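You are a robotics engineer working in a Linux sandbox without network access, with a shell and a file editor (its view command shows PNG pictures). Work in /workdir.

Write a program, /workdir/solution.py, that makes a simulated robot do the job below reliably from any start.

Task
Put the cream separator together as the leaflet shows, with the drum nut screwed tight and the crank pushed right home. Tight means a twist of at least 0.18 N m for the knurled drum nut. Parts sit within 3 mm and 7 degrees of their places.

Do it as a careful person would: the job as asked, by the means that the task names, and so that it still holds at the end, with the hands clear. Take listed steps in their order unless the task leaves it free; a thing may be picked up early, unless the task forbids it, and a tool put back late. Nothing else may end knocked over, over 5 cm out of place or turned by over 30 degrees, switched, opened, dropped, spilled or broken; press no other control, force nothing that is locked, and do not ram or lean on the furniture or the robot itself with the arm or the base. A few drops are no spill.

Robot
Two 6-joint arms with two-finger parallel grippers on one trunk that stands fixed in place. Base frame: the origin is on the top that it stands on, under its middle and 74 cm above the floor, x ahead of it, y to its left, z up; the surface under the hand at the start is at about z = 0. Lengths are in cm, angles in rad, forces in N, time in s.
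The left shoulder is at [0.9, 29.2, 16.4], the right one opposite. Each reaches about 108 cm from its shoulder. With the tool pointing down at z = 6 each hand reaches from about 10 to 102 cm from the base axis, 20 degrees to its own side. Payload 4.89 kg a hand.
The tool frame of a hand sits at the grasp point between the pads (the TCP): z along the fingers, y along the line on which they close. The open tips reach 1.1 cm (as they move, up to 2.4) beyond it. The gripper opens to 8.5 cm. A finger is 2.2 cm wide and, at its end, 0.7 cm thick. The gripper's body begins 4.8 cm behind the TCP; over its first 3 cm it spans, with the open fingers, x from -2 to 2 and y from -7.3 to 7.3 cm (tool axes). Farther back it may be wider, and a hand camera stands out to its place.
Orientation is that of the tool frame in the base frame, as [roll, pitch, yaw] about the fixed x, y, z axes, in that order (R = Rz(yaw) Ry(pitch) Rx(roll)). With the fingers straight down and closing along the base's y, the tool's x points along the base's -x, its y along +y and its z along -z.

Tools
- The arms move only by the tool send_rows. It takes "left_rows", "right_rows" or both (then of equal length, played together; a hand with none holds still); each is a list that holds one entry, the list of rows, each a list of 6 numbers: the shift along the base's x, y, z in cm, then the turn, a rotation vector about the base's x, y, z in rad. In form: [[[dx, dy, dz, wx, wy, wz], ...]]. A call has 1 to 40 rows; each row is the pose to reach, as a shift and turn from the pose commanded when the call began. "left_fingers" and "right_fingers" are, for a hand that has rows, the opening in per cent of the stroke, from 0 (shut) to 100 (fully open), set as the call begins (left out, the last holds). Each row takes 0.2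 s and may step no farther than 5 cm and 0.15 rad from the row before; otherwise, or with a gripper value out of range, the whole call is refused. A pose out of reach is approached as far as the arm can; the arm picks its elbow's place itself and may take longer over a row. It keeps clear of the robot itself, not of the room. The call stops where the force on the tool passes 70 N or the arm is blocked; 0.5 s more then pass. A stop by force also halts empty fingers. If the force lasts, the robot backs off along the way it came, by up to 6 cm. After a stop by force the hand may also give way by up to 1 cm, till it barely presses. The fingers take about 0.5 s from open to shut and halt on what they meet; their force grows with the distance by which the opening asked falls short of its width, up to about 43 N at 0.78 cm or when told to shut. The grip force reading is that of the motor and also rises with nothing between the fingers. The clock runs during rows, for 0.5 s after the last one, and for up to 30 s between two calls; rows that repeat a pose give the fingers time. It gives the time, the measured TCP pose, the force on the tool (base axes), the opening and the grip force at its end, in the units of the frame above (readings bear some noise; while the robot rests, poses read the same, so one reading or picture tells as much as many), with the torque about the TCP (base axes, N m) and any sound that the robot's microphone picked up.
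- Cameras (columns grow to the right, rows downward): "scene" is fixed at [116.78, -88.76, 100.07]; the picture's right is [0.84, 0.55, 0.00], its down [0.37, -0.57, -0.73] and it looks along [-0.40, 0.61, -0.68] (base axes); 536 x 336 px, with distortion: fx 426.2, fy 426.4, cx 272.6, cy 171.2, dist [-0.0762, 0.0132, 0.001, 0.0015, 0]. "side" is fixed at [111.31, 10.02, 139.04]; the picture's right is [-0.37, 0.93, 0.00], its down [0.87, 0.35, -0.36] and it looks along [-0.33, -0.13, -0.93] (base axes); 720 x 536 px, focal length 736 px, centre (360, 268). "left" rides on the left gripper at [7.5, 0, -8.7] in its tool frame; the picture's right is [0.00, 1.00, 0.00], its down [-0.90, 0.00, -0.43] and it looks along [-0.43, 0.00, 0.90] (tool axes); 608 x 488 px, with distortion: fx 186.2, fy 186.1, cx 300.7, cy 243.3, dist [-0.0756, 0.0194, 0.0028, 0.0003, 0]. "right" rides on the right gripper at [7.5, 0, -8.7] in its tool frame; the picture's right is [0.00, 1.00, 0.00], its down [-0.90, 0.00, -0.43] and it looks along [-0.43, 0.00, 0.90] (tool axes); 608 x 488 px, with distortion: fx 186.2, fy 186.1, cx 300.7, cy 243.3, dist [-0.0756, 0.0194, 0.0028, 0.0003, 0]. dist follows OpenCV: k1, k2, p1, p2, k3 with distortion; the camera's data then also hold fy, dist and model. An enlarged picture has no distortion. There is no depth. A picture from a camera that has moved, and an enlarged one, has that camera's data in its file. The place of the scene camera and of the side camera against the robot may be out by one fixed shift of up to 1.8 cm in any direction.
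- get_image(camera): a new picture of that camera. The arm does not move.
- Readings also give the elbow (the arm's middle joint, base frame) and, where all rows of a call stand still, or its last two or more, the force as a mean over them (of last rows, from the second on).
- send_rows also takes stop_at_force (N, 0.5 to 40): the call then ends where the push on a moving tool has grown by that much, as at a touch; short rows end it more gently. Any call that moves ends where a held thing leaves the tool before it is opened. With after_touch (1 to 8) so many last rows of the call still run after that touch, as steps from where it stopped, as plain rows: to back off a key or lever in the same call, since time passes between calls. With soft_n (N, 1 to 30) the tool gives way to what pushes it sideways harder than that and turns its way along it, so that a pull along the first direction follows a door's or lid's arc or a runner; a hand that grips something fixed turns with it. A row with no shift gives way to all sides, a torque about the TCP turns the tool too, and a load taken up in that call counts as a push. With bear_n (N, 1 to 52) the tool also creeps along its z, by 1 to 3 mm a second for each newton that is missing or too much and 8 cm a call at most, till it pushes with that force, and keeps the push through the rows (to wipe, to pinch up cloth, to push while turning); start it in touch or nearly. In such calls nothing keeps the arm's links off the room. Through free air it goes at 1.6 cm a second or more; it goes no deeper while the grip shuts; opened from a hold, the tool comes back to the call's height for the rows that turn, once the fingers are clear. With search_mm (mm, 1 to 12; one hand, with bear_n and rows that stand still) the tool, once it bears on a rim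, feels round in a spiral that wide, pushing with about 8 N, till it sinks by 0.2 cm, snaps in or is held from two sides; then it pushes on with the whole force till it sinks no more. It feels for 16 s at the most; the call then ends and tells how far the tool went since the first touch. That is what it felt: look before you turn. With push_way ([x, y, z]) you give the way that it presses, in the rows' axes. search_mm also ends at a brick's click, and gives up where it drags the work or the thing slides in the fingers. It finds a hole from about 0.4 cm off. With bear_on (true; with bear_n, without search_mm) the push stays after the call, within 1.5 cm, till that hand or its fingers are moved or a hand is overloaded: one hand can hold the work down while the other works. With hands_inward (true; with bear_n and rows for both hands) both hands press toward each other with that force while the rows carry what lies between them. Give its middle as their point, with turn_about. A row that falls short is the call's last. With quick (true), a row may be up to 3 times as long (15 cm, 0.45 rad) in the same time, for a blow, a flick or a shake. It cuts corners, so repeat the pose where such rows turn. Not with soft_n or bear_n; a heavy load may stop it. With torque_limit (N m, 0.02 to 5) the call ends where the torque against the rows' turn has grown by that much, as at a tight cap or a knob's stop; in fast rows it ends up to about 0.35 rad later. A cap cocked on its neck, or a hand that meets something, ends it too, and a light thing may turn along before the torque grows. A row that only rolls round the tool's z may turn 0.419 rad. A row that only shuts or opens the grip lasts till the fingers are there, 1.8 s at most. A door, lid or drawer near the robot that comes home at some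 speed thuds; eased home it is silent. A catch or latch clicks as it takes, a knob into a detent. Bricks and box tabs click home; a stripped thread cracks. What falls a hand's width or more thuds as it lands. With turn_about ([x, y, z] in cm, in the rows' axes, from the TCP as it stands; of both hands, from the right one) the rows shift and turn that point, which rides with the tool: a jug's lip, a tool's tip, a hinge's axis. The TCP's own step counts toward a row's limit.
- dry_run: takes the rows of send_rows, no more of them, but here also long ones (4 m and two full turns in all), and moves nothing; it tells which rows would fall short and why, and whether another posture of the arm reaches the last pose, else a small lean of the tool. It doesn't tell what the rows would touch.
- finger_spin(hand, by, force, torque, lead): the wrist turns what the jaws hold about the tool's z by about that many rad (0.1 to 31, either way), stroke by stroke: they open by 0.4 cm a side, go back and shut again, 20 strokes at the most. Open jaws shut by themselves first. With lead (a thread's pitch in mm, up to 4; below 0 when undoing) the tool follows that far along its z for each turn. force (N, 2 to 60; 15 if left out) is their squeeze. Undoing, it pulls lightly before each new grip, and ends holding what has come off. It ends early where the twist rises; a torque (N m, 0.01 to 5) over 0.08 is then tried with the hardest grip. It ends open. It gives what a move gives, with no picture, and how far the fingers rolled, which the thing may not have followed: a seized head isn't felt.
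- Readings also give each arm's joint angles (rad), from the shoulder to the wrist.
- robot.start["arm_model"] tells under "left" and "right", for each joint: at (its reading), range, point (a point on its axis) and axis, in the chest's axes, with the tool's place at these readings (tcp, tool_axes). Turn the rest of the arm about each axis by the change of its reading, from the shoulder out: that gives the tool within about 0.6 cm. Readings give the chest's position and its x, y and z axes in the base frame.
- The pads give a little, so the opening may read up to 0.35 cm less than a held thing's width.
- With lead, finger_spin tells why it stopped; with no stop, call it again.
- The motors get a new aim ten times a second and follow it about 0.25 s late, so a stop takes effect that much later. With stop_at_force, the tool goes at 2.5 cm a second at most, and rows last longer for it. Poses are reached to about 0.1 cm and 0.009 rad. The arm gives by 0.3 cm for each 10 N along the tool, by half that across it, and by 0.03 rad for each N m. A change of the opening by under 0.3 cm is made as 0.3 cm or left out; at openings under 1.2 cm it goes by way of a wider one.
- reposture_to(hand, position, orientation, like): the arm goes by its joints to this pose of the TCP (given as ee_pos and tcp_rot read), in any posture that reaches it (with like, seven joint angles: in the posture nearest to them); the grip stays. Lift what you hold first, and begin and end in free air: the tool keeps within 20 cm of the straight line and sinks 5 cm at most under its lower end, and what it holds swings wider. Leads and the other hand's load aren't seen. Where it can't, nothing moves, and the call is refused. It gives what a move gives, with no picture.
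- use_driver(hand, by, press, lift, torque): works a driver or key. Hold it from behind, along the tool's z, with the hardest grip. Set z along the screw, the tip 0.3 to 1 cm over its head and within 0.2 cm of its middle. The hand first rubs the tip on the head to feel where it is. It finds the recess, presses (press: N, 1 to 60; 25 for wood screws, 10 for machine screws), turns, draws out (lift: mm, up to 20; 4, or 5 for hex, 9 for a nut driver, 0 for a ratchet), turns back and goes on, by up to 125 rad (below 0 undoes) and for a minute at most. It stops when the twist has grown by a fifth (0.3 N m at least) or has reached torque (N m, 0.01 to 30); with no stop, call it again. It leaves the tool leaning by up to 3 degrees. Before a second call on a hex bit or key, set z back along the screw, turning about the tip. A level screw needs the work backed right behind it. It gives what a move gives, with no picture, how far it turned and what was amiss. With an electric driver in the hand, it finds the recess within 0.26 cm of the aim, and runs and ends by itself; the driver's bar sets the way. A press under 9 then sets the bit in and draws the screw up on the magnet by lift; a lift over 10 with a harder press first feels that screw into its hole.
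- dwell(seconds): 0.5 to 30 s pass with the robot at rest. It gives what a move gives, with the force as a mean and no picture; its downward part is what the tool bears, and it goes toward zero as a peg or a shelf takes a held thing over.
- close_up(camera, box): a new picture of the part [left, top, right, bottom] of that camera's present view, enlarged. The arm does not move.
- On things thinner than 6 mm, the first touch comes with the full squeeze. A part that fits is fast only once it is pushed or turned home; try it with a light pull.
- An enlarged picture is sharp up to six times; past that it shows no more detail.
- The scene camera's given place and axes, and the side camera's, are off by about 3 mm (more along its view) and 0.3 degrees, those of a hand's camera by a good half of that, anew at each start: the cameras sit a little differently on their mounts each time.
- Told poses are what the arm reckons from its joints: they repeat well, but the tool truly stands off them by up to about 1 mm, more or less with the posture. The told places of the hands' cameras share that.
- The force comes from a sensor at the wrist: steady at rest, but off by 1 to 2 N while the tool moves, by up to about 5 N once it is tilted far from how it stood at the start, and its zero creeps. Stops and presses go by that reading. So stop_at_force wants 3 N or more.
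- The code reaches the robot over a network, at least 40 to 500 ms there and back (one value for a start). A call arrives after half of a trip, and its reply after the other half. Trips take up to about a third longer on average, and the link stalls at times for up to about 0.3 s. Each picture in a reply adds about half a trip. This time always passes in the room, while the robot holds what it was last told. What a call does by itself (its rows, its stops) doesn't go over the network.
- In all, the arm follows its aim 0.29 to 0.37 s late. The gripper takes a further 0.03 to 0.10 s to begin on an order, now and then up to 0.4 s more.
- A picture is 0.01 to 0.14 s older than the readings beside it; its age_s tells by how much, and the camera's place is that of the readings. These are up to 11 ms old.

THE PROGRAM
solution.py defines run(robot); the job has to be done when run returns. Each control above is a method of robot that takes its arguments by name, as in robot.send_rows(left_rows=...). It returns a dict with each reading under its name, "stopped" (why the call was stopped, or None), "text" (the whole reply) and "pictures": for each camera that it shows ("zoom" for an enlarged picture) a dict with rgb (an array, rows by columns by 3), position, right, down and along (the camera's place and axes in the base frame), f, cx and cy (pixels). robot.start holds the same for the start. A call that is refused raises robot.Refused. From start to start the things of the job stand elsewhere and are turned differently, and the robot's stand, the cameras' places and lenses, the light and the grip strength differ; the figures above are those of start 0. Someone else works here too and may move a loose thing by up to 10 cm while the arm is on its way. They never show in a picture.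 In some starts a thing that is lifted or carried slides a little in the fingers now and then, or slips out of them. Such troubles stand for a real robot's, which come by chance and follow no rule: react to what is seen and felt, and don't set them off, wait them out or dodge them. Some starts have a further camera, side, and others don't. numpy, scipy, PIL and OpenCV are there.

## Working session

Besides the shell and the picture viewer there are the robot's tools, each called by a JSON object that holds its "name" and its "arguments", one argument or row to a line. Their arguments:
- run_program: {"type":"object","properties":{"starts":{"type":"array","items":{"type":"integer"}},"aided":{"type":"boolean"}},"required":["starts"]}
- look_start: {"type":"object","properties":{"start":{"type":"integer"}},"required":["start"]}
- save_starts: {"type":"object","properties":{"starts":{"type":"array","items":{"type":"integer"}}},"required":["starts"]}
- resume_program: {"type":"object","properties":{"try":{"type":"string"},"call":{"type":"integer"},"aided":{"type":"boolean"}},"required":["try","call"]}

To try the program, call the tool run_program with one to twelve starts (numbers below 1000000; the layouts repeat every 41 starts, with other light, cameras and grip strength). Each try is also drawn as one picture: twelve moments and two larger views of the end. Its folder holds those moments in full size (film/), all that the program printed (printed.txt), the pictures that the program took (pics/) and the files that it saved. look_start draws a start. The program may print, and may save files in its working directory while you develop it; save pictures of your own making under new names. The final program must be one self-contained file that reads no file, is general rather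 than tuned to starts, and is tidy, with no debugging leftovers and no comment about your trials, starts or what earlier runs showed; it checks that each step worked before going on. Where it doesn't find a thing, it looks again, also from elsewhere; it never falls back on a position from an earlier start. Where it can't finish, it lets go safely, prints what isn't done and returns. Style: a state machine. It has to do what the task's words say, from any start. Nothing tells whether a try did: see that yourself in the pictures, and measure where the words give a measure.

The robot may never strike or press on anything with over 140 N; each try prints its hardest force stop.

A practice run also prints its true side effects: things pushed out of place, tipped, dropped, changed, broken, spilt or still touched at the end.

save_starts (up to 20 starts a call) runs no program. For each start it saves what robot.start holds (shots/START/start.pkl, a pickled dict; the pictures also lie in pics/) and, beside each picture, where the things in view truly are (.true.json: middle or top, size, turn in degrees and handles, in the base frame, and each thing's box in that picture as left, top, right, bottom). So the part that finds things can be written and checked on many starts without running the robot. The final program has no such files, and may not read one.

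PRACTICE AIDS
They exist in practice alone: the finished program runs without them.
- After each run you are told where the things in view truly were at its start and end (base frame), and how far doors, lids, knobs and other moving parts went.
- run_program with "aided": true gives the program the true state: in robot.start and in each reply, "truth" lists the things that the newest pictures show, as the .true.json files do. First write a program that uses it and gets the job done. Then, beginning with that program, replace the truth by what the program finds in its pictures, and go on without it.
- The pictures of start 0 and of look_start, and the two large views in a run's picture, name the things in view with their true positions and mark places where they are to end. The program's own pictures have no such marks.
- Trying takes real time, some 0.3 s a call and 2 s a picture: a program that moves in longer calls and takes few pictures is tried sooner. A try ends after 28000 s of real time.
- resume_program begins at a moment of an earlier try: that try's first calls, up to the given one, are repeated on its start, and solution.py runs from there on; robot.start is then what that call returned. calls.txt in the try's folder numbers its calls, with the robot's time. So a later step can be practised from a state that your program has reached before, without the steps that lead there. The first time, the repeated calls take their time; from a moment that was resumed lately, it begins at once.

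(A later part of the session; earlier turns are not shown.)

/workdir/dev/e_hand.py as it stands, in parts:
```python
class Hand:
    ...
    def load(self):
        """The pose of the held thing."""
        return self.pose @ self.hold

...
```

View /tmp/endA.png

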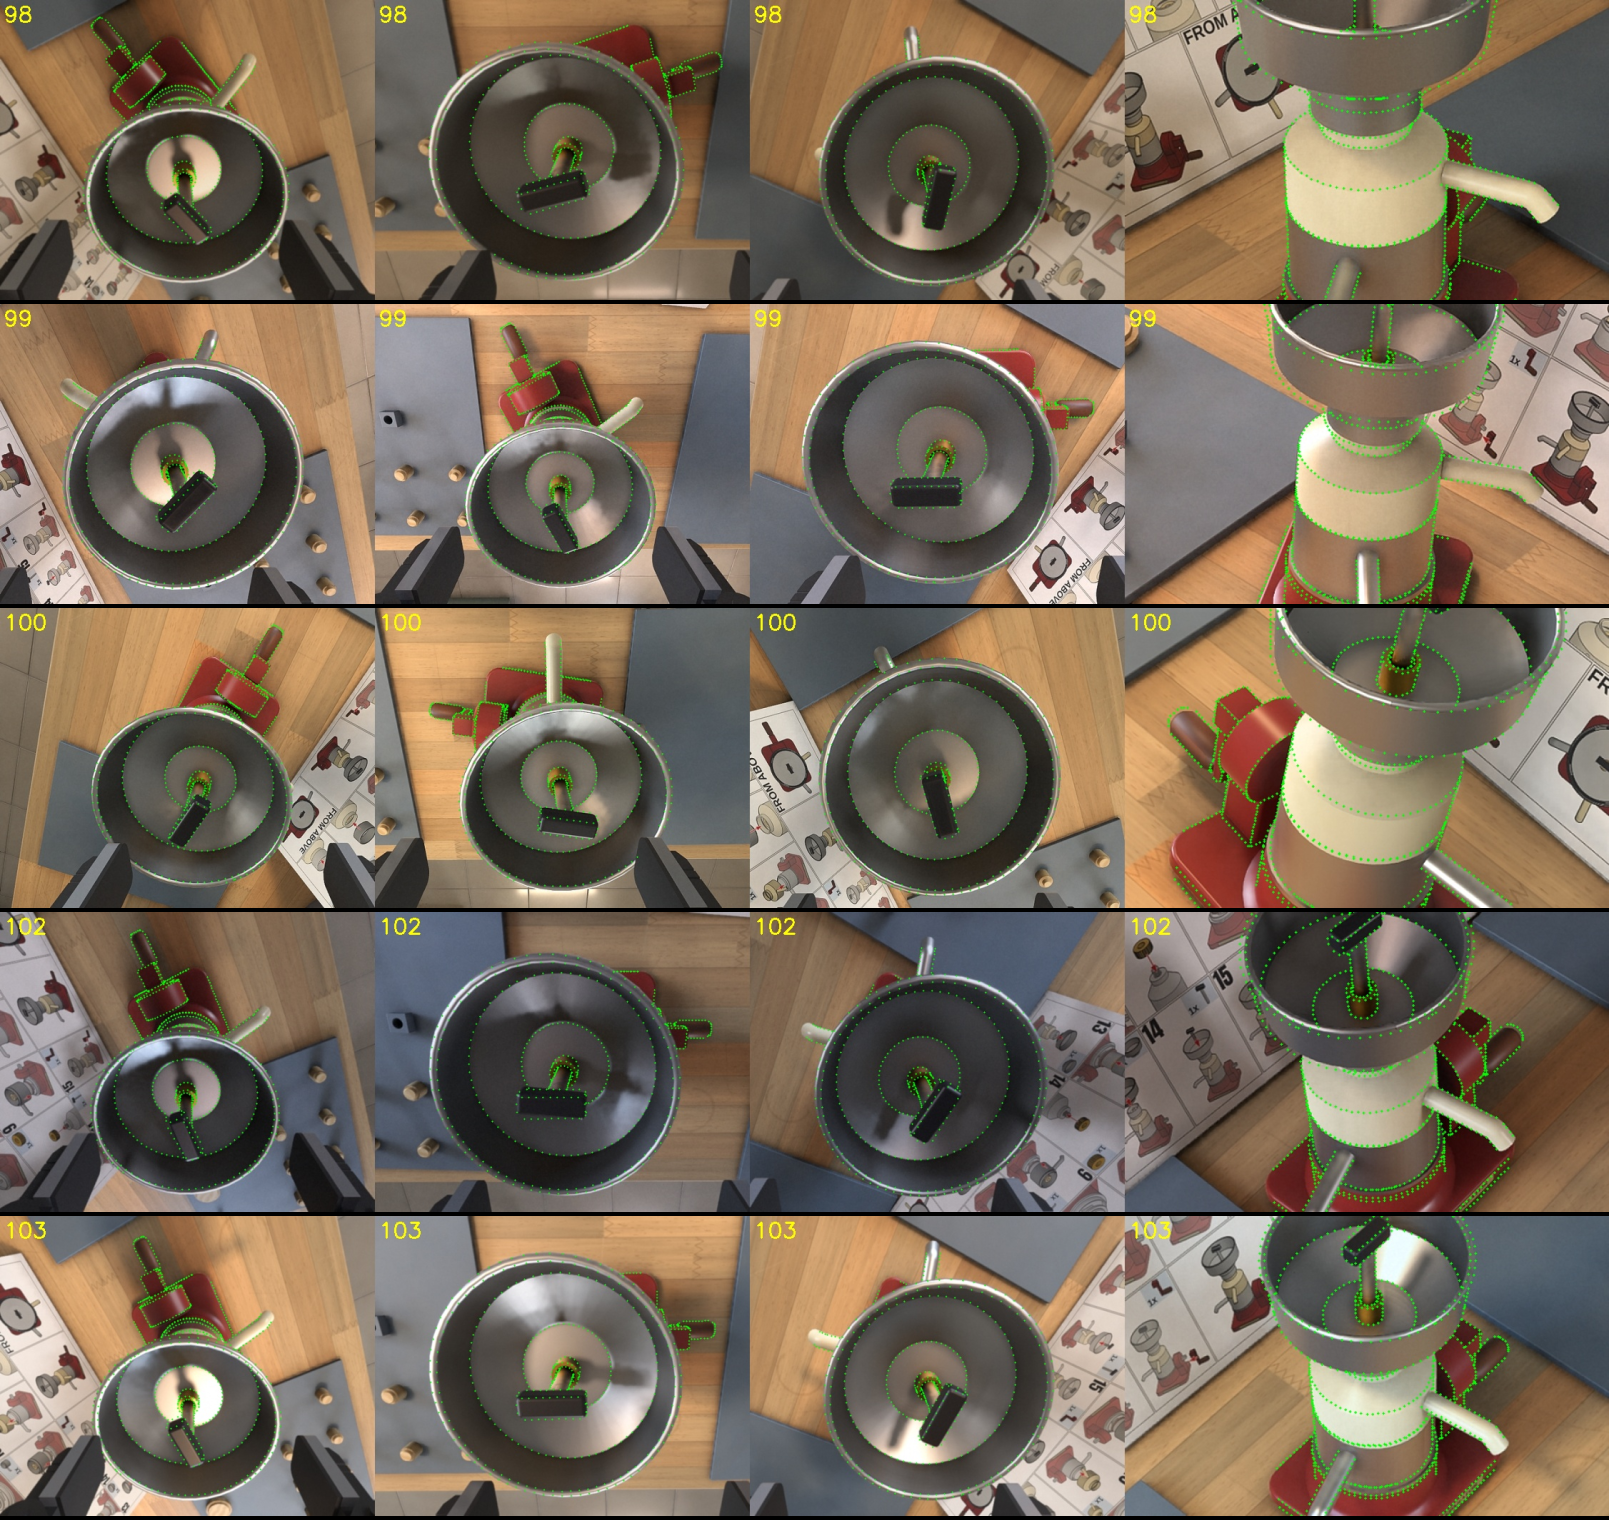

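View /tmp/endB.png

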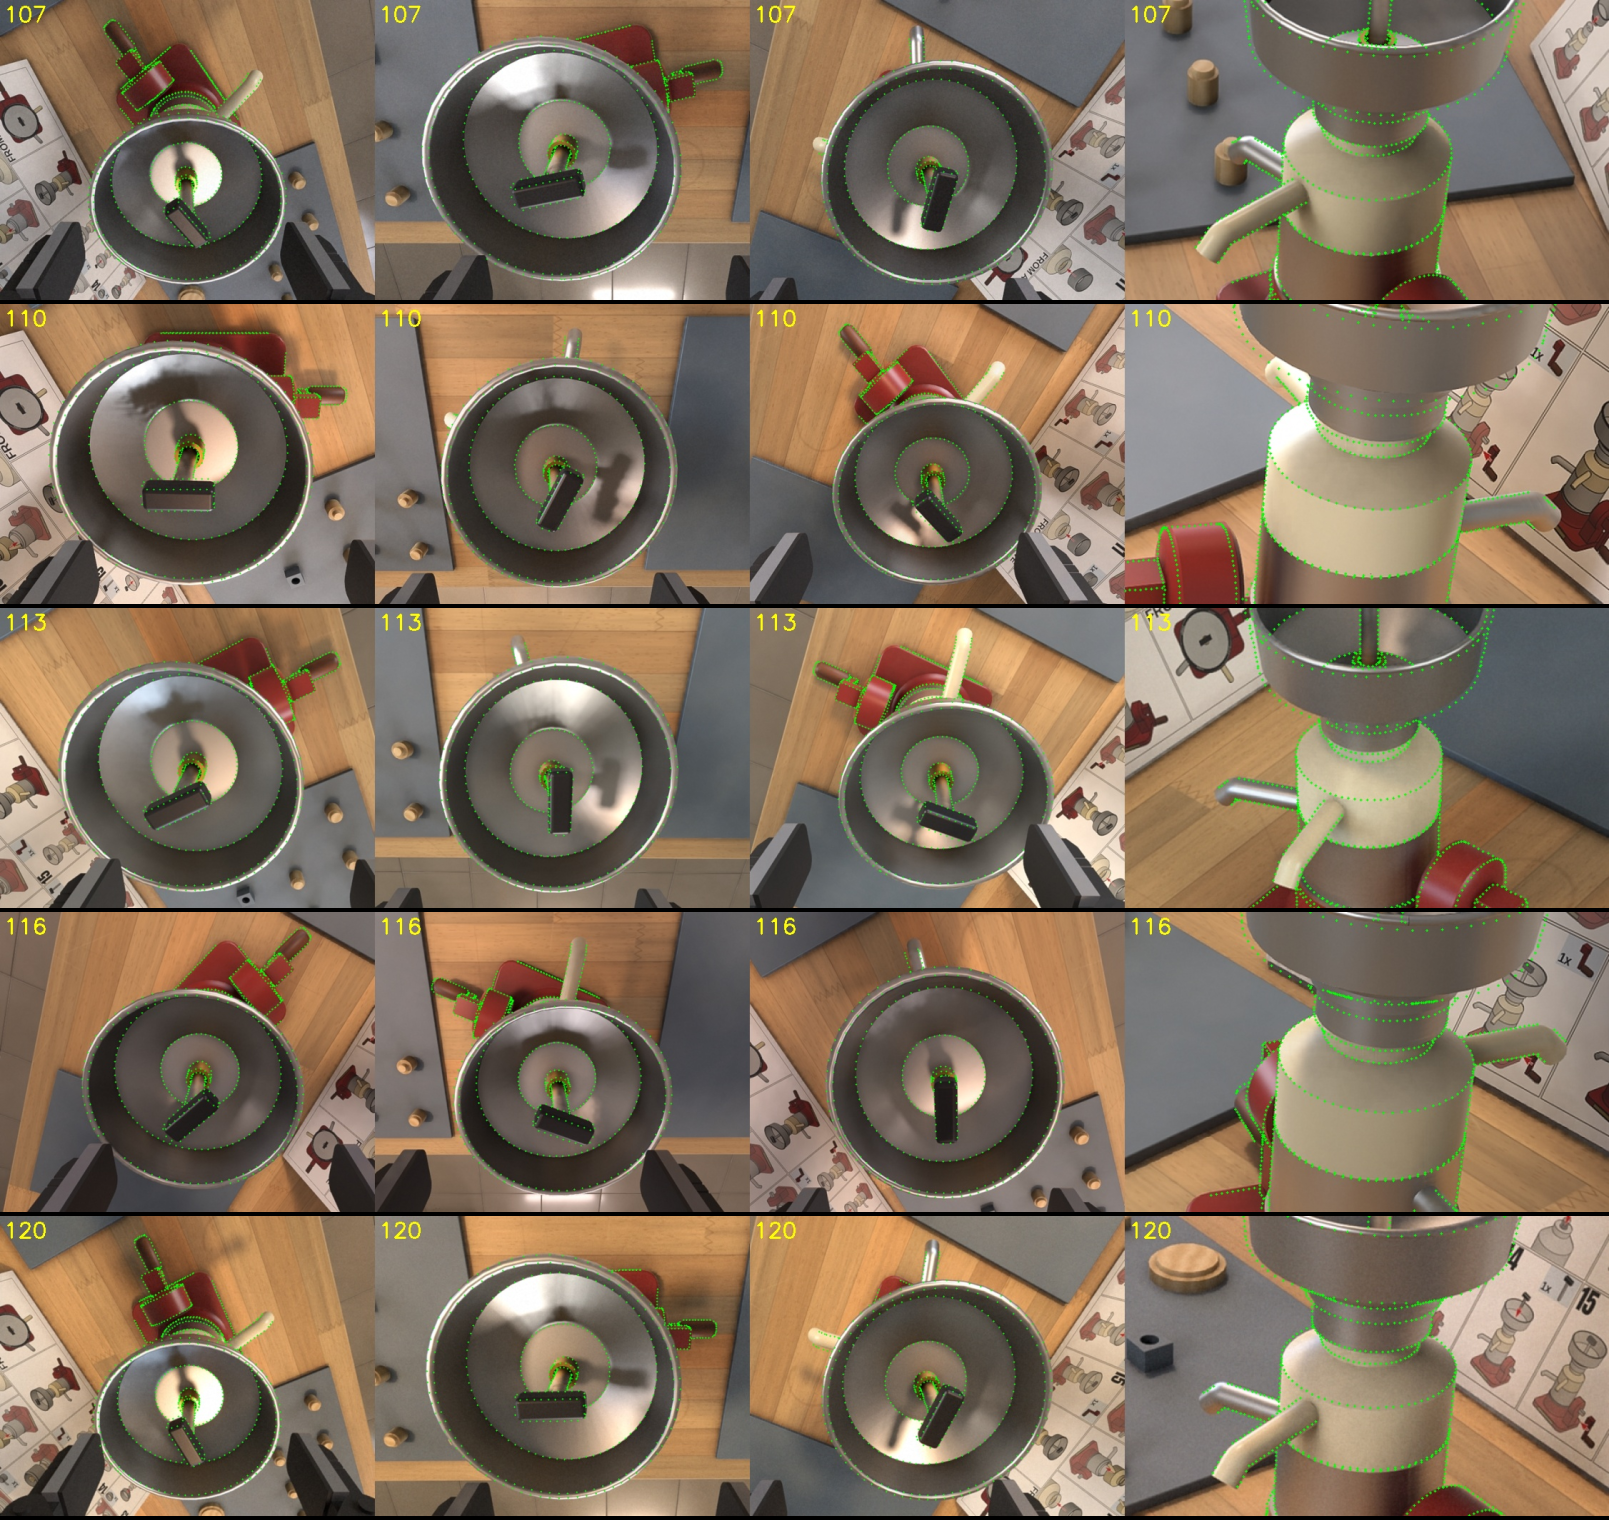

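```bash
cd /workdir/runs/049_start99; awk '$2>262 && $2<330' calls.txt | cut -c1-200; echo ...; awk '$2>548 && $2<594' calls.txt | cut -c1-200; ls pics | sort -n | awk -F_ '{print}' | tr '\n' ' ' | cut -c1-3000; ls film
```

```text
95 262.9 s send_rows
96 265.0 s send_rows
97 269.9 s send_rows
98 270.2 s close_up
99 274.0 s send_rows
100 274.2 s close_up
101 284.4 s send_rows
102 287.0 s send_rows
103 289.7 s send_rows
104 291.8 s send_rows
105 293.9 s send_rows
106 296.3 s send_rows
107 298.5 s send_rows
108 300.6 s send_rows
109 305.1 s send_rows
110 305.3 s close_up
111 309.3 s send_rows
112 309.6 s close_up
113 317.1 s send_rows
114 319.8 s send_rows
115 321.5 s send_rows
116 323.6 s send_rows
117 328.8 s send_rows
...
218 549.8 s send_rows
219 550.0 s close_up
220 550.5 s close_up
221 555.3 s send_rows
222 555.5 s close_up
223 558.9 s send_rows
224 561.6 s send_rows
225 563.1 s send_rows
226 564.6 s send_rows
227 566.5 s send_rows
228 567.5 s send_rows
229 568.9 s send_rows
230 571.0 s send_rows
231 575.9 s send_rows
232 580.4 s send_rows
233 580.7 s close_up
234 581.2 s close_up
235 581.6 s close_up
236 588.3 s send_rows
237 590.0 s send_rows
238 592.1 s send_rows
239 592.3 s close_up
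240 592.9 s close_up
000_left.json 000_left.png 000_right.json 000_right.png 000_scene.json 000_scene.png 000_side.json 000_side.png 004_zoom.json 004_zoom.png 006_zoom.json 006_zoom.png 007_zoom.json 007_zoom.png 008_zoom.json 008_zoom.png 010_zoom.json 010_zoom.png 012_zoom.json 012_zoom.png 013_zoom.json 013_zoom.png 014_zoom.json 014_zoom.png 015_zoom.json 015_zoom.png 019_zoom.json 019_zoom.png 020_zoom.json 020_zoom.png 021_zoom.json 021_zoom.png 022_zoom.json 022_zoom.png 025_zoom.json 025_zoom.png 026_zoom.json 026_zoom.png 027_zoom.json 027_zoom.png 028_zoom.json 028_zoom.png 032_zoom.json 032_zoom.png 035_zoom.json 035_zoom.png 038_zoom.json 038_zoom.png 040_zoom.json 040_zoom.png 043_zoom.json 043_zoom.png 045_zoom.json 045_zoom.png 049_zoom.json 049_zoom.png 052_zoom.json 052_zoom.png 055_zoom.json 055_zoom.png 057_zoom.json 057_zoom.png 060_zoom.json 060_zoom.png 062_zoom.json 062_zoom.png 066_zoom.json 066_zoom.png 069_zoom.json 069_zoom.png 071_zoom.json 071_zoom.png 074_zoom.json 074_zoom.png 078_zoom.json 078_zoom.png 082_zoom.json 082_zoom.png 085_zoom.json 085_zoom.png 088_zoom.json 088_zoom.png 095_zoom.json 095_zoom.png 096_zoom.json 096_zoom.png 097_zoom.json 097_zoom.png 105_zoom.json 105_zoom.png 106_zoom.json 106_zoom.png 110_zoom.json 110_zoom.png 122_zoom.json 122_zoom.png 124_zoom.json 124_zoom.png 136_zoom.json 136_zoom.png 138_zoom.json 138_zoom.png 146_zoom.json 146_zoom.png 147_zoom.json 147_zoom.png 149_zoom.json 149_zoom.png 153_zoom.json 153_zoom.png 154_zoom.json 154_zoom.png 156_zoom.json 156_zoom.png 164_zoom.json 164_zoom.png 165_zoom.json 165_zoom.png 166_zoom.json 166_zoom.png 171_zoom.json 171_zoom.png 172_zoom.json 172_zoom.png 174_zoom.json 174_zoom.png 185_zoom.json 185_zoom.png 186_zoom.json 186_zoom.png 187_zoom.json 187_zoom.png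 192_zoom.json 192_zoom.png 193_zoom.json 193_zoom.png 195_zoom.json 195_zoom.png 207_zoom.json 207_zoom.png 208_zoom.json 208_zoom.png 209_zoom.json 209_zoom.png 213_zoom.json 213_zoom.png 214_zoom.json 214_zoom.png 217_zoom.json 217_zoom.png 227_zoom.json 227_zoom.png 228_zoom.json 228_zoom.png 229_zoom.json 229_zoom.png 234_zoom.json 234_zoom.png 235_zoom.json 235_zoom.png 237_zoom.json 237_zoom.png 249_zoom.json 249_zoom.png 250_zoom.json 250_zoom.png 251_zoom.json 251_zoom.png 255_zoom.json 255_zoom.png 256_zoom.json 256_zoom.png 259_zoom.json 259_zoom.png 270_zoom.json 270_zoom.png 271_zoom.json 271_zoom.png 272_zoom.json 272_zoom.png 277_zoom.json 277_zoom.png 278_zoom.json 278_zoom.png 280_zoom.json 280_zoom.png 292_zoom.json 292_zoom.png 293_zoom.json 293_zoom.png 294_zoom.json 294_zoom.png 298_zoom.json 298_zoom.png 299_zoom.json 299_zoom.png 301_zoom.json 301_zoom.png 303_zoom.json 303_zoom.png 315_zoom.json 315_zoom.png 316_zoom.json 316_zoom.png 317_zoom.json 317_zoom.png 321_zoom.json 321_zoom.png 322_zoom.json 322_zoom.png 325_zoom.json 325_zoom.png 332_zoom.json 332_zoom.png 333_zoom.json 333_zoom.png 334_zoom.json 334_zoom.png 338_zoom.json 338_zoom.png 339_zoom.json 339_zoom.png
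00_0s.png
01_41s.png
02_70s.png
03_162s.png
04_236s.png
05_334s.png
06_422s.png
07_588s.png
08_861s.png
09_1164s.png
10_1300s.png
11_1451s.png
```

```bash
cd /workdir/dev; sed -n 283,500p h_job.py
```

```text
    def gather(self, part, sights, area):
        """Looks for a part in an area, however it lies, and makes sure of it from close by. Tells whether it is there."""
        found = locate(part, sights, area, self.known)[:3] if sights else []
        for thing in found:
            if thing.support > SEEN * 0.6:
                self.loose.append(thing)
                views, spot = self.look_round(thing.points, thing.top + 5), thing.middle
                self.loose.remove(thing)
                rivals = [settle(other, views, self.known) for other in found if np.linalg.norm(other.middle - spot) < 2.5]
                best = max(rivals, key=lambda rival: rival.support)
                if best.support > SEEN:
                    self.loose.append(best)
                    return True
        return False

    def stand_off(self, plan, thing, distance):
        """Takes the open hand to where its finger tips are this far short of the thing."""
        out = plan.grip.way_out(plan.tool)
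        inside = (thing.points @ out).max() - (plan.tool(gripper(plan.grip.open).hull) @ out).min()
        return self.travel(plan.tool.shifted(out * (min(inside, 3.5) + distance)), plan.grip.open, plan.joints)

    def reach_for(self, plan, thing):
        """Brings the open fingers round a thing. Tells whether they got there."""
        hand, out = self.hand, plan.grip.way_out(plan.tool)
        if not self.stand_off(plan, thing, 1.0):
            return False
        for force in (4.0, 5.0):
            hand.creep(plan.tool, out, force=force)
            if np.linalg.norm(hand.pose.p - plan.tool.p) < 0.2:
                return True
        hand.move(hand.pose.shifted(out * 3), step=1.5)
        return False

    def poke(self, thing, grips, stroke, force):
        """Sets the shut fingers by a thing, as one of grips tells, and takes them through the shifts of a stroke.

        Gives how far they got.
        """
        hand, space = self.hand, self.space(without=thing)
        plans = filter(None, (plan_grasp(space, thing, tool, grip) for _, tool, grip in grasps(thing, grips)))
        plan = min(plans, key=lambda plan: plan.cost, default=None)
        if plan is None or not self.reach_for(plan, thing):
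            return np.zeros(3)
        hand.play([plan.tool.shifted(shift) for shift in stroke], stop_at_force=force)
        reached = hand.pose.p - plan.tool.p
        hand.move(hand.pose.shifted(0.3 * (Z - unit(stroke[-1]) * [1, 1, 0])), hand.pose.shifted(Z * 3), step=1.5)
        return reached

    def let_go(self, distance, first=0 * Z):
        """Opens the fingers and draws them off, after a first shift."""
        hand, grip = self.hand, self.plan.grip
        hand.fingers(grip.open)
        hand.held, free = None, hand.pose.shifted(first)
        hand.move([free, free.shifted(grip.way_out(free) * distance)], step=2.0)

    # ---- states

    def survey(self):
        """Finds the stand, learns both cameras' places on it, and finds all other things."""
        right, left = self.hands
        self.use(left)
        for shift in ((0, 0), (-6, -5), (5, 6)):
            self.fixtures, sights = self.fixtures or self.find_leaflet(shift), {}
            for hand in (left, right):
                self.use(hand)
                sights[hand] = self.overlook(shift)
            middle = [TopView(views[-1]) for views in sights.values() if views]
            found = find([stand], [(middle, np.array([(30, -20), (75, 32)]))], self.fixtures, [(SEEN / 2, ())])
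            self.machine = found[0] if found else None
            by_left = found and self.calibrate_camera(left)
            if by_left and self.calibrate_camera(right):
                left.bias = by_left.p - self.machine.pose.p
                break
            left.correction = right.correction = Pose()
        else:
            return State.FINISH
        for hand in self.hands:
            for view in itertools.chain(*sights[hand]):
                view.camera = view.camera @ hand.correction
        halves = {hand: [TopView(views) for views in sights[hand]] for hand in self.hands}
        for part, hand, area, rounds in ((mat, left, [(35, 15), (70, 55)], FIXTURE_ROUNDS),
                                         (tray, right, [(25, -50), (55, -10)], FIXTURE_ROUNDS),
                                         (tub, left, [(10, 40), (50, 80)], [(0.1, FIXTURE_ROUNDS[0][1])])):
            self.fixtures += find([part], [(halves[hand], np.array(area))], self.fixtures, rounds)
        self.fixtures += [Thing(pedestal, thing.pose) for thing in self.fixtures if thing.part is tray]
        self.loose = find(self.missing(), [(halves[hand], AREAS[hand.side]) for hand in self.hands], self.known)
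        for hand in self.hands:
            for part in self.missing():
                self.gather(part, sights[hand], AREAS[hand.side])
        under = np.vstack([thing.points[:, :2] for thing in self.known if thing.part is not tub])
        self.bench = np.array([under.min(axis=0) - [0, 4], under.max(axis=0) + [0, 4]])
        return State.CHOOSE

    def choose(self):
        """Picks the thing, the hand and the grasp for the present step."""
        things = [thing for thing in self.loose if thing.part is self.step.part]
        if self.brushed:
            return State.FOLLOW_LEAFLET
        if not things:
            return State.SEARCH
        on_machine = [thing for thing in things if self.machine.shape.distance(self.machine.pose, thing.points[::5]).min() < 0.6]
        things, options = on_machine or things, []
        if self.step.part is crank and self.engaged(things[0]):
            self.loose.remove(things[0])
            return State.PUSH_HOME
        for thing in sorted(things, key=lambda thing: thing.pose.tilt + 0.01 * np.linalg.norm(thing.middle - self.machine.middle)):
            plan = self.best_grasp(thing, hands=2)
            options += [(thing, plan)] if plan else []
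            if plan and plan.cost < 2:
                break
        if not options:
            self.target = things[0]
            return State.STEP_BACK if on_machine and self.step.part is milk_float and self.pours < 3 else State.DRAG
        self.target, self.plan = min(options, key=lambda option: option[1].cost)
        self.use(self.plan.hand)
        return State.APPROACH

    def approach(self):
        """Goes over the thing, looks whether and just how it lies there, and plans the grasp anew."""
        thing, plan, axes = self.target, self.plan, self.target.pose.R
        if not self.stand_off(plan, thing, 3.5):
            self.shunned.append(plan.tool)
            return self.retry("no way to it", State.CHOOSE if len(self.shunned) % 3 else State.DRAG)
        if not self.measure(thing):
            self.loose.remove(thing)
            return self.mislaid("it isn't where it was", thing.middle)
        self.plan = self.best_grasp(thing)
        if thing.part.period and self.plan and self.plan.cost > plan.cost + 4 and np.linalg.norm(rotvec_of(axes @ thing.pose.R.T)) < 0.05:
            thing.pose = thing.pose.turned(axes @ thing.pose.R.T, thing.middle)  # no more than the fit's doubt
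            self.plan = self.best_grasp(thing) or self.plan
        if self.on_pedestal(thing) and (self.plan is None or thing.pose.tilt < TIPPED):
            self.shunned += [plan.tool] * bool(self.tries)
            return State.TIP
        return State.GRIP if self.plan else self.retry("no way to take it")

    def tip(self):
        """Nudges the seal's rim off its pedestal and presses it down, so that the far side rises and a finger fits inside."""
        hand, ring = self.hand, self.target
        ring.pose = upright(np.r_[ring.pose.p[:2], LEVELS[2]])
        pinch = self.best_grasp(ring)
        if pinch is None:
            return self.retry("no way to take it")
        high = pinch.tool(Z * tip_reach(0.5) + X * 1.1 * np.sign(-pinch.tool.R[2, 0])) - ring.pose.p
        ring.pose = upright(ring.pose.p, heading(-high))
        out, shares = ring.pose.R[:, 0], np.arange(1, 13)[:, None] / 12
        nudged = self.poke(ring, BEHIND_RIM, 1.2 * out * shares, 4.0)
        ring.pose = ring.pose.shifted(out * max(nudged @ out - 0.3, 0))
        if not self.poke(ring, ON_RIM, 0.25 * out * shares ** 3 - 0.82 * Z * shares, 11.0).any():
            self.shunned.append(pinch.tool)
            return self.retry("no way to tip it")
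        ring.pose = ring.pose.turned(turn(np.cross(Z, out) * 0.28))
        self.plan, self.tries = pinch, self.tries + 1
        return State.APPROACH if self.tries < TRIES else State.FINISH

    def drag(self):
        """Drags a thing that the fingers can't get round toward free ground."""
        thing = self.target
        options = filter(None, [plan_drag(self.space(hand, thing), thing, self.bench, self.dragged) for hand in self.hands])
        plan, way = min(options, key=lambda option: option[0].cost + (option[0].hand is not self.hand), default=(None, None))
        if plan:
            self.use(plan.hand)
            self.dragged.append(way)
            if self.travel(plan.tool.shifted(Z * 2.5), 0.0, plan.joints):
                hand = self.hand
                hand.creep(plan.tool.shifted(-Z * 0.8), Z, force=3.0)
                hand.play([hand.pose.shifted(way * 0.4 * (i + 1)) for i in range(10)], bear_n=4, soft_n=8)
                hand.move(hand.pose.shifted(Z * 4), step=1.5)
        self.loose.remove(thing)
        return self.mislaid("there is no room to take it", thing.middle)

    def grip(self):
        """Takes the thing and lifts it clear."""
        hand, thing, plan = self.hand, self.target, self.plan
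        self.loose.remove(thing)
        reached = self.reach_for(plan, thing)
        if reached:
            for opening in np.linspace(plan.grip.open, plan.grip.ask, plan.grip.stages + 1)[1:]:
                hand.fingers(opening)
        if not reached or not self.holds():
            if reached:
                self.let_go(4)
            self.loose.append(thing)
            self.shunned.append(plan.tool)
            return self.retry("the fingers missed it", State.CHOOSE if len(self.shunned) % 3 else State.DRAG)
        hand.held, hand.hold = thing, hand.pose.inv() @ plan.tool @ plan.hold
        if thing.part is nut and self.engaged(thing):
            return State.TIGHTEN
        hand.move(hand.pose.shifted(Z * 2.5), step=1.0)
        if not self.holds():
            return self.lost(in_the_air=False)
        return State.POUR if plan.grip is TO_POUR else State.CARRY

    def carry(self):
        """Brings the part before its place, if it can go there as it is held. It stays low till it is by the machine."""
        hand, step, space = self.hand, self.step, self.space()
        plan = plan_seating(space, self.plan.grip, hand.hold, step, self.machine.pose, hand.joints)
        if plan is None:
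            return State.SET_DOWN
        self.plan = plan
        goal = plan.tool.shifted(self.way * (step.travel - self.drop + 0.5))
        foot = plan_foot(space, goal, plan.joints)
        if foot:
            self.travel(foot.tool, joints=foot.joints)
        arrived = self.holds() and self.travel(goal, joints=plan.joints)
        if not self.holds():
            return self.lost()
        return State.AIM if arrived else State.SET_DOWN

    def set_down(self):
        """Puts the part on a free spot, to take it anew. One that has slid out of its grip goes down by feel."""
        hand, thing = self.hand, self.hand.held
        plan = self.best_set_down()
        if plan is None:
            return State.FINISH
        self.travel(plan.tool.shifted(Z * (2 if self.holds() else 5)), joints=plan.joints)
        aimed, sure = plan.tool @ hand.hold, self.holds()
        if hand.opening < plan.grip.ask + 0.15:
```

```bash
cd /workdir/runs/049_start99; python3 /workdir/dev/ut.py /tmp/s99.png 3 0.8 pics/106_zoom.png pics/110_zoom.png pics/122_zoom.png pics/229_zoom.png pics/234_zoom.png pics/235_zoom.png; for f in 106 110 122 229 234; do python3 -c "
import json;d=json.load(open('pics/${f}_zoom.json'));print($f,{k:v for k,v in d.items() if k in ('position','clock','time','camera')})"; done; grep -n "stages" /workdir/dev/b_table.py /workdir/dev/b_parts.py | head; grep -n "def fingers" -A 14 /workdir/dev/e_hand.py; grep -n "^disc = \|ON_RIM =\|BEHIND_RIM =" -A3 /workdir/dev/b_table.py
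```

```text
106 {'position': [135.29, 65.97, 98.97]}
110 {'position': [37.34, -31.73, 19.63]}
122 {'position': [34.59, -33.44, 20.42]}
229 {'position': [38.11, 5.59, 29.05]}
234 {'position': [38.0, 5.52, 27.74]}
/workdir/dev/b_table.py:9:    they are open, ask the opening that is asked to hold the part; tips that ride up a cone shut in several stages.
/workdir/dev/b_table.py:15:                 frame=Pose(), plumb=False, drop=0.0, stages=1):
/workdir/dev/b_table.py:19:        self.open, self.ask, self.stages, self.cost, self.drop = min(width + 2 * gap, 8.5), ask, stages, cost, drop
/workdir/dev/b_table.py:90:    Grip((0, 0, 0), 5.2, [(0, 0.78)], drop=0.55), Grip((0, 0, 1.35), 2.6, [(0, 0.4)], ask=2.2, stages=4, cost=1), BY_RIM])
93:    def fingers(self, opening):
94-        return self.play([self.pose] * 3, opening)
95-
96-    def look(self, points, margin=1.0):
97-        """An enlarged picture that takes in these points."""
98-        f, centre, size = self.lens
99-        q = self.camera.inv()(np.atleast_2d(points))
100-        depth = np.maximum(q[:, 2:], 3.0)
101-        pixels, pad = centre + f * q[:, :2] / depth, f * margin / depth
102-        low, high = np.clip((pixels - pad).min(axis=0), 0, size), np.clip((pixels + pad).max(axis=0), 0, size)
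103-        half = size / 2 * np.clip(((high - low) / size).max(), 1 / 6, 1)
104-        middle = np.clip((low + high) / 2, half, size - half)
105-        box = [int(round(v)) for v in np.r_[middle - half, middle + half]]
106-        view = View(self.link.call("close_up", camera=self.side, box=box)["pictures"]["zoom"], self.correction)
107-        view.blinds = self.blinds[:1]
84:ON_RIM = [Grip((3.42, 0, 0.5), 0, [(0, 0)], spins=(0,), gap=0), Grip((0, 3.82, 0.5), 0, [(0, 0)], spins=(-90,), gap=0)]
85:BEHIND_RIM = [Grip((-4.05, 0, 0), 0, [(0, 0)], spins=(0,), gap=0), Grip((0, -4.45, 0), 0, [(0, 0)], spins=(-90,), gap=0)]
86-distributor = Part("distributor", DISTRIBUTOR, rights=40, grips=[
87-    Grip((0, 0, 3.5), 1.7, [(0, 1.2)]), Grip((0, 0, 3.0), 1.7, CORNERS, SLANTS, cost=0.5)])
88-BY_RIM = Grip((0, 0, 0), 5.2, CORNERS, (0, *SLANTS), cost=2, drop=0.55)
89:disc = Part("cone disc", DISC, count=7, rights=70, grips=[
90-    Grip((0, 0, 0), 5.2, [(0, 0.78)], drop=0.55), Grip((0, 0, 1.35), 2.6, [(0, 0.4)], ask=2.2, stages=4, cost=1), BY_RIM])
91-brass_cone = Part("brass cone", BRASS_CONE, "brass", rights=65, grips=[Grip((0, 0, 1.85), 2.0, [(0, 0.35)]), BY_RIM])
92-hood = Part("hood", HOOD, rights=40, grips=[
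```

View /tmp/s99.png

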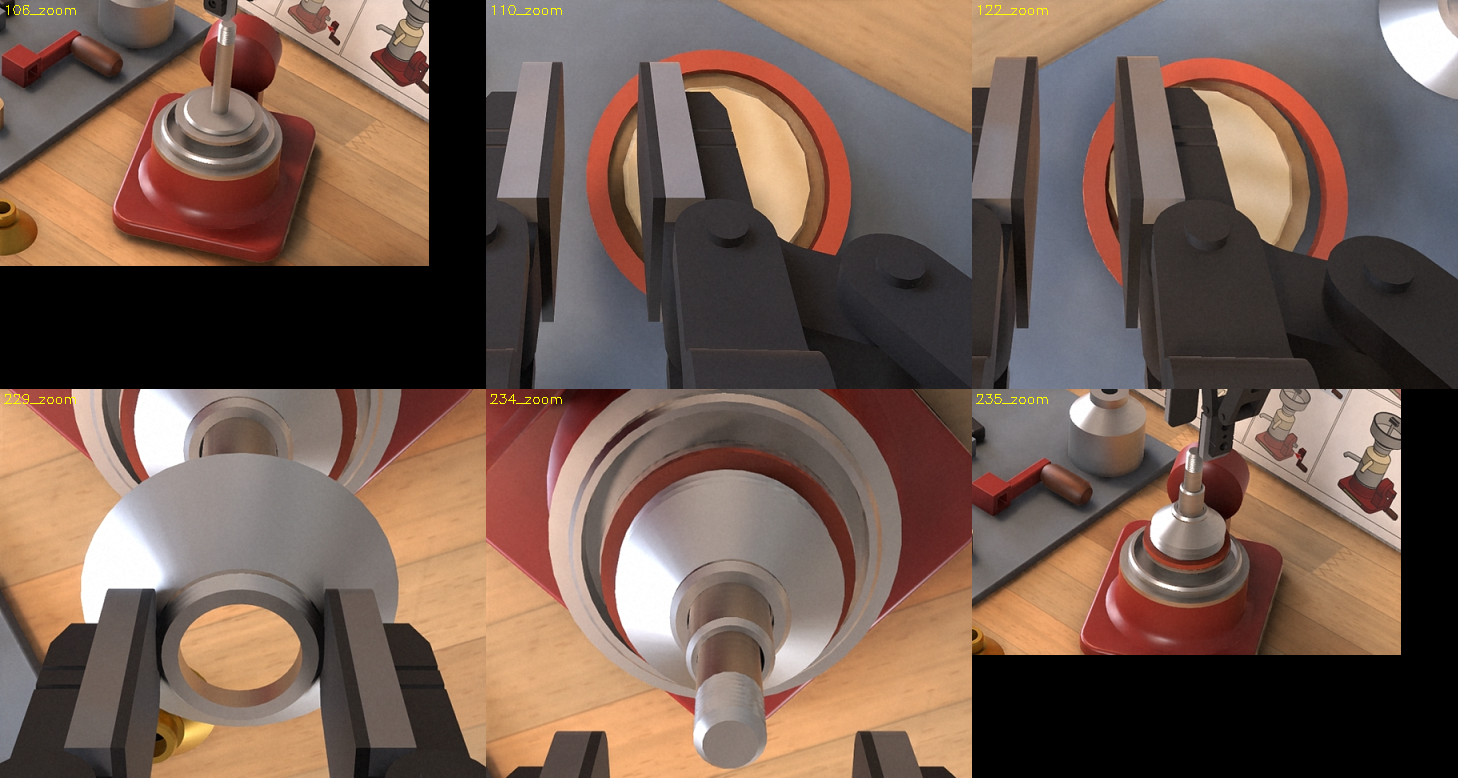

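```bash
cd /workdir; cmp solution.py runs/049_start120/solution.py && echo same; python3 -m pyflakes solution.py; grep -n "^import\|^from" solution.py; grep -niE "trial|debug|todo|earlier|start [0-9]|truth|pickle|imwrite|[^e]open\(" solution.py; grep -n "print(" solution.py; sed -n 1,22p solution.py; tail -32 solution.py; grep -c "left the fingers" runs/049_start*/printed.txt; grep -c "fingers missed" runs/049_start*/printed.txt
```

```text
same
5:import copy
6:import enum
7:import functools
8:import heapq
9:import itertools
11:import cv2
12:import numpy as np
13:from scipy.spatial import ConvexHull, cKDTree
14:from scipy.spatial.transform import Rotation
1749:        self.todo = list(STEPS)
1772:        return self.todo[0]
1867:        wanted = [step.part for step in self.todo]
1911:        play = 0.45 * bool(self.todo and self.step.seat.p[2] > SHAFT_TOP)
2401:        self.todo.pop(0)
2403:        return State.CHOOSE if self.todo else State.REVIEW
2407:        self.todo.insert(0, next(step for step in STEPS if step.part is part))
2410:            if step not in self.todo:
2540:        left = [part.name for part in self.shifted + [step.part for step in self.todo]]
942:    def footprint(self):
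988:    covered = [thing.footprint() for thing in taken if thing.part not in FIXTURES]
990:        ground = thing.footprint()
1296:            print(f"{self.last['clock']:.0f} s: {reply['stopped']}")
1765:                print("The robot refused a call:", refusal)
1874:        print(f"{self.link.last['clock']:.0f} s, {self.step.part.name}: {news}")
2541:        print("Not in place: " + ", ".join(left) if left else "The separator is put together.")
"""Puts the cream separator together as its leaflet shows.

Lengths are in cm, angles in rad, forces in N, all in the robot's base frame.
"""
import copy
import enum
import functools
import heapq
import itertools

import cv2
import numpy as np
from scipy.spatial import ConvexHull, cKDTree
from scipy.spatial.transform import Rotation

# ---------------------------------------------------------------- geometry

X, Y, Z = np.eye(3)
DOWN = np.diag([-1.0, 1.0, -1.0])  # the tool's axes with the fingers straight down


def unit(v):
        self.follow_machine(views)
        views += self.onlook(self.machine.pose(Z * 14))
        self.shifted, self.reviews = [], self.reviews + 1
        placed = {step.part: (step.part.shape, self.machine.pose @ step.seat) for step in STEPS}
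        placed[stand] = STAND, self.machine.pose
        for part in (steel_spout, cream_spout, tank, stopper, crank):
            (shape, seat), others = placed[part], [placed[other] for other in placed if other is not part]
            free = (0.05, 0.05, 0.05, 0.01, 0.01, 0.05 * bool(part.period))
            fit = fit_shape(part.pipe or shape, seat, views, free, others + [(part.core, seat)] * bool(part.pipe))
            shift, turned = np.linalg.norm(fit.pose.p - seat.p), np.linalg.norm(rotvec_of(fit.pose.R @ seat.R.T))
            if fit.count > (25 if part.pipe else 60) and (fit.support < SEEN * 0.5 or shift > 0.3 or turned > 0.11):
                self.shifted.append(part)
        if self.reviews < 4 and self.shifted and self.shifted[-1] in (stopper, crank):
            self.reopen(self.shifted.pop())
            return State.INSPECT
        return State.FINISH

    def finish(self):
        """Lets go of what is held, takes the hands away and tells what isn't done."""
        hand = self.hand
        if hand.held:
            lowest = hand.load(hand.held.shape.hull)[:, 2].min()
            hand.creep(hand.pose.shifted(-Z * lowest), Z, force=3.0)
            self.let_go(6)
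        self.travel(self.parking(hand))
        left = [part.name for part in self.shifted + [step.part for step in self.todo]]
        print("Not in place: " + ", ".join(left) if left else "The separator is put together.")
        return State.END


def run(robot):
    Job(robot).run()
runs/049_start100/printed.txt:0
runs/049_start102/printed.txt:0
runs/049_start103/printed.txt:3
runs/049_start107/printed.txt:0
runs/049_start110/printed.txt:0
runs/049_start113/printed.txt:2
runs/049_start116/printed.txt:0
runs/049_start120/printed.txt:0
runs/049_start98/printed.txt:0
runs/049_start99/printed.txt:0
runs/049_start100/printed.txt:1
runs/049_start102/printed.txt:1
runs/049_start103/printed.txt:0
runs/049_start107/printed.txt:0
runs/049_start110/printed.txt:0
runs/049_start113/printed.txt:2
runs/049_start116/printed.txt:0
runs/049_start120/printed.txt:0
runs/049_start98/printed.txt:1
runs/049_start99/printed.txt:0
python3.13: No module named pyflakes
```

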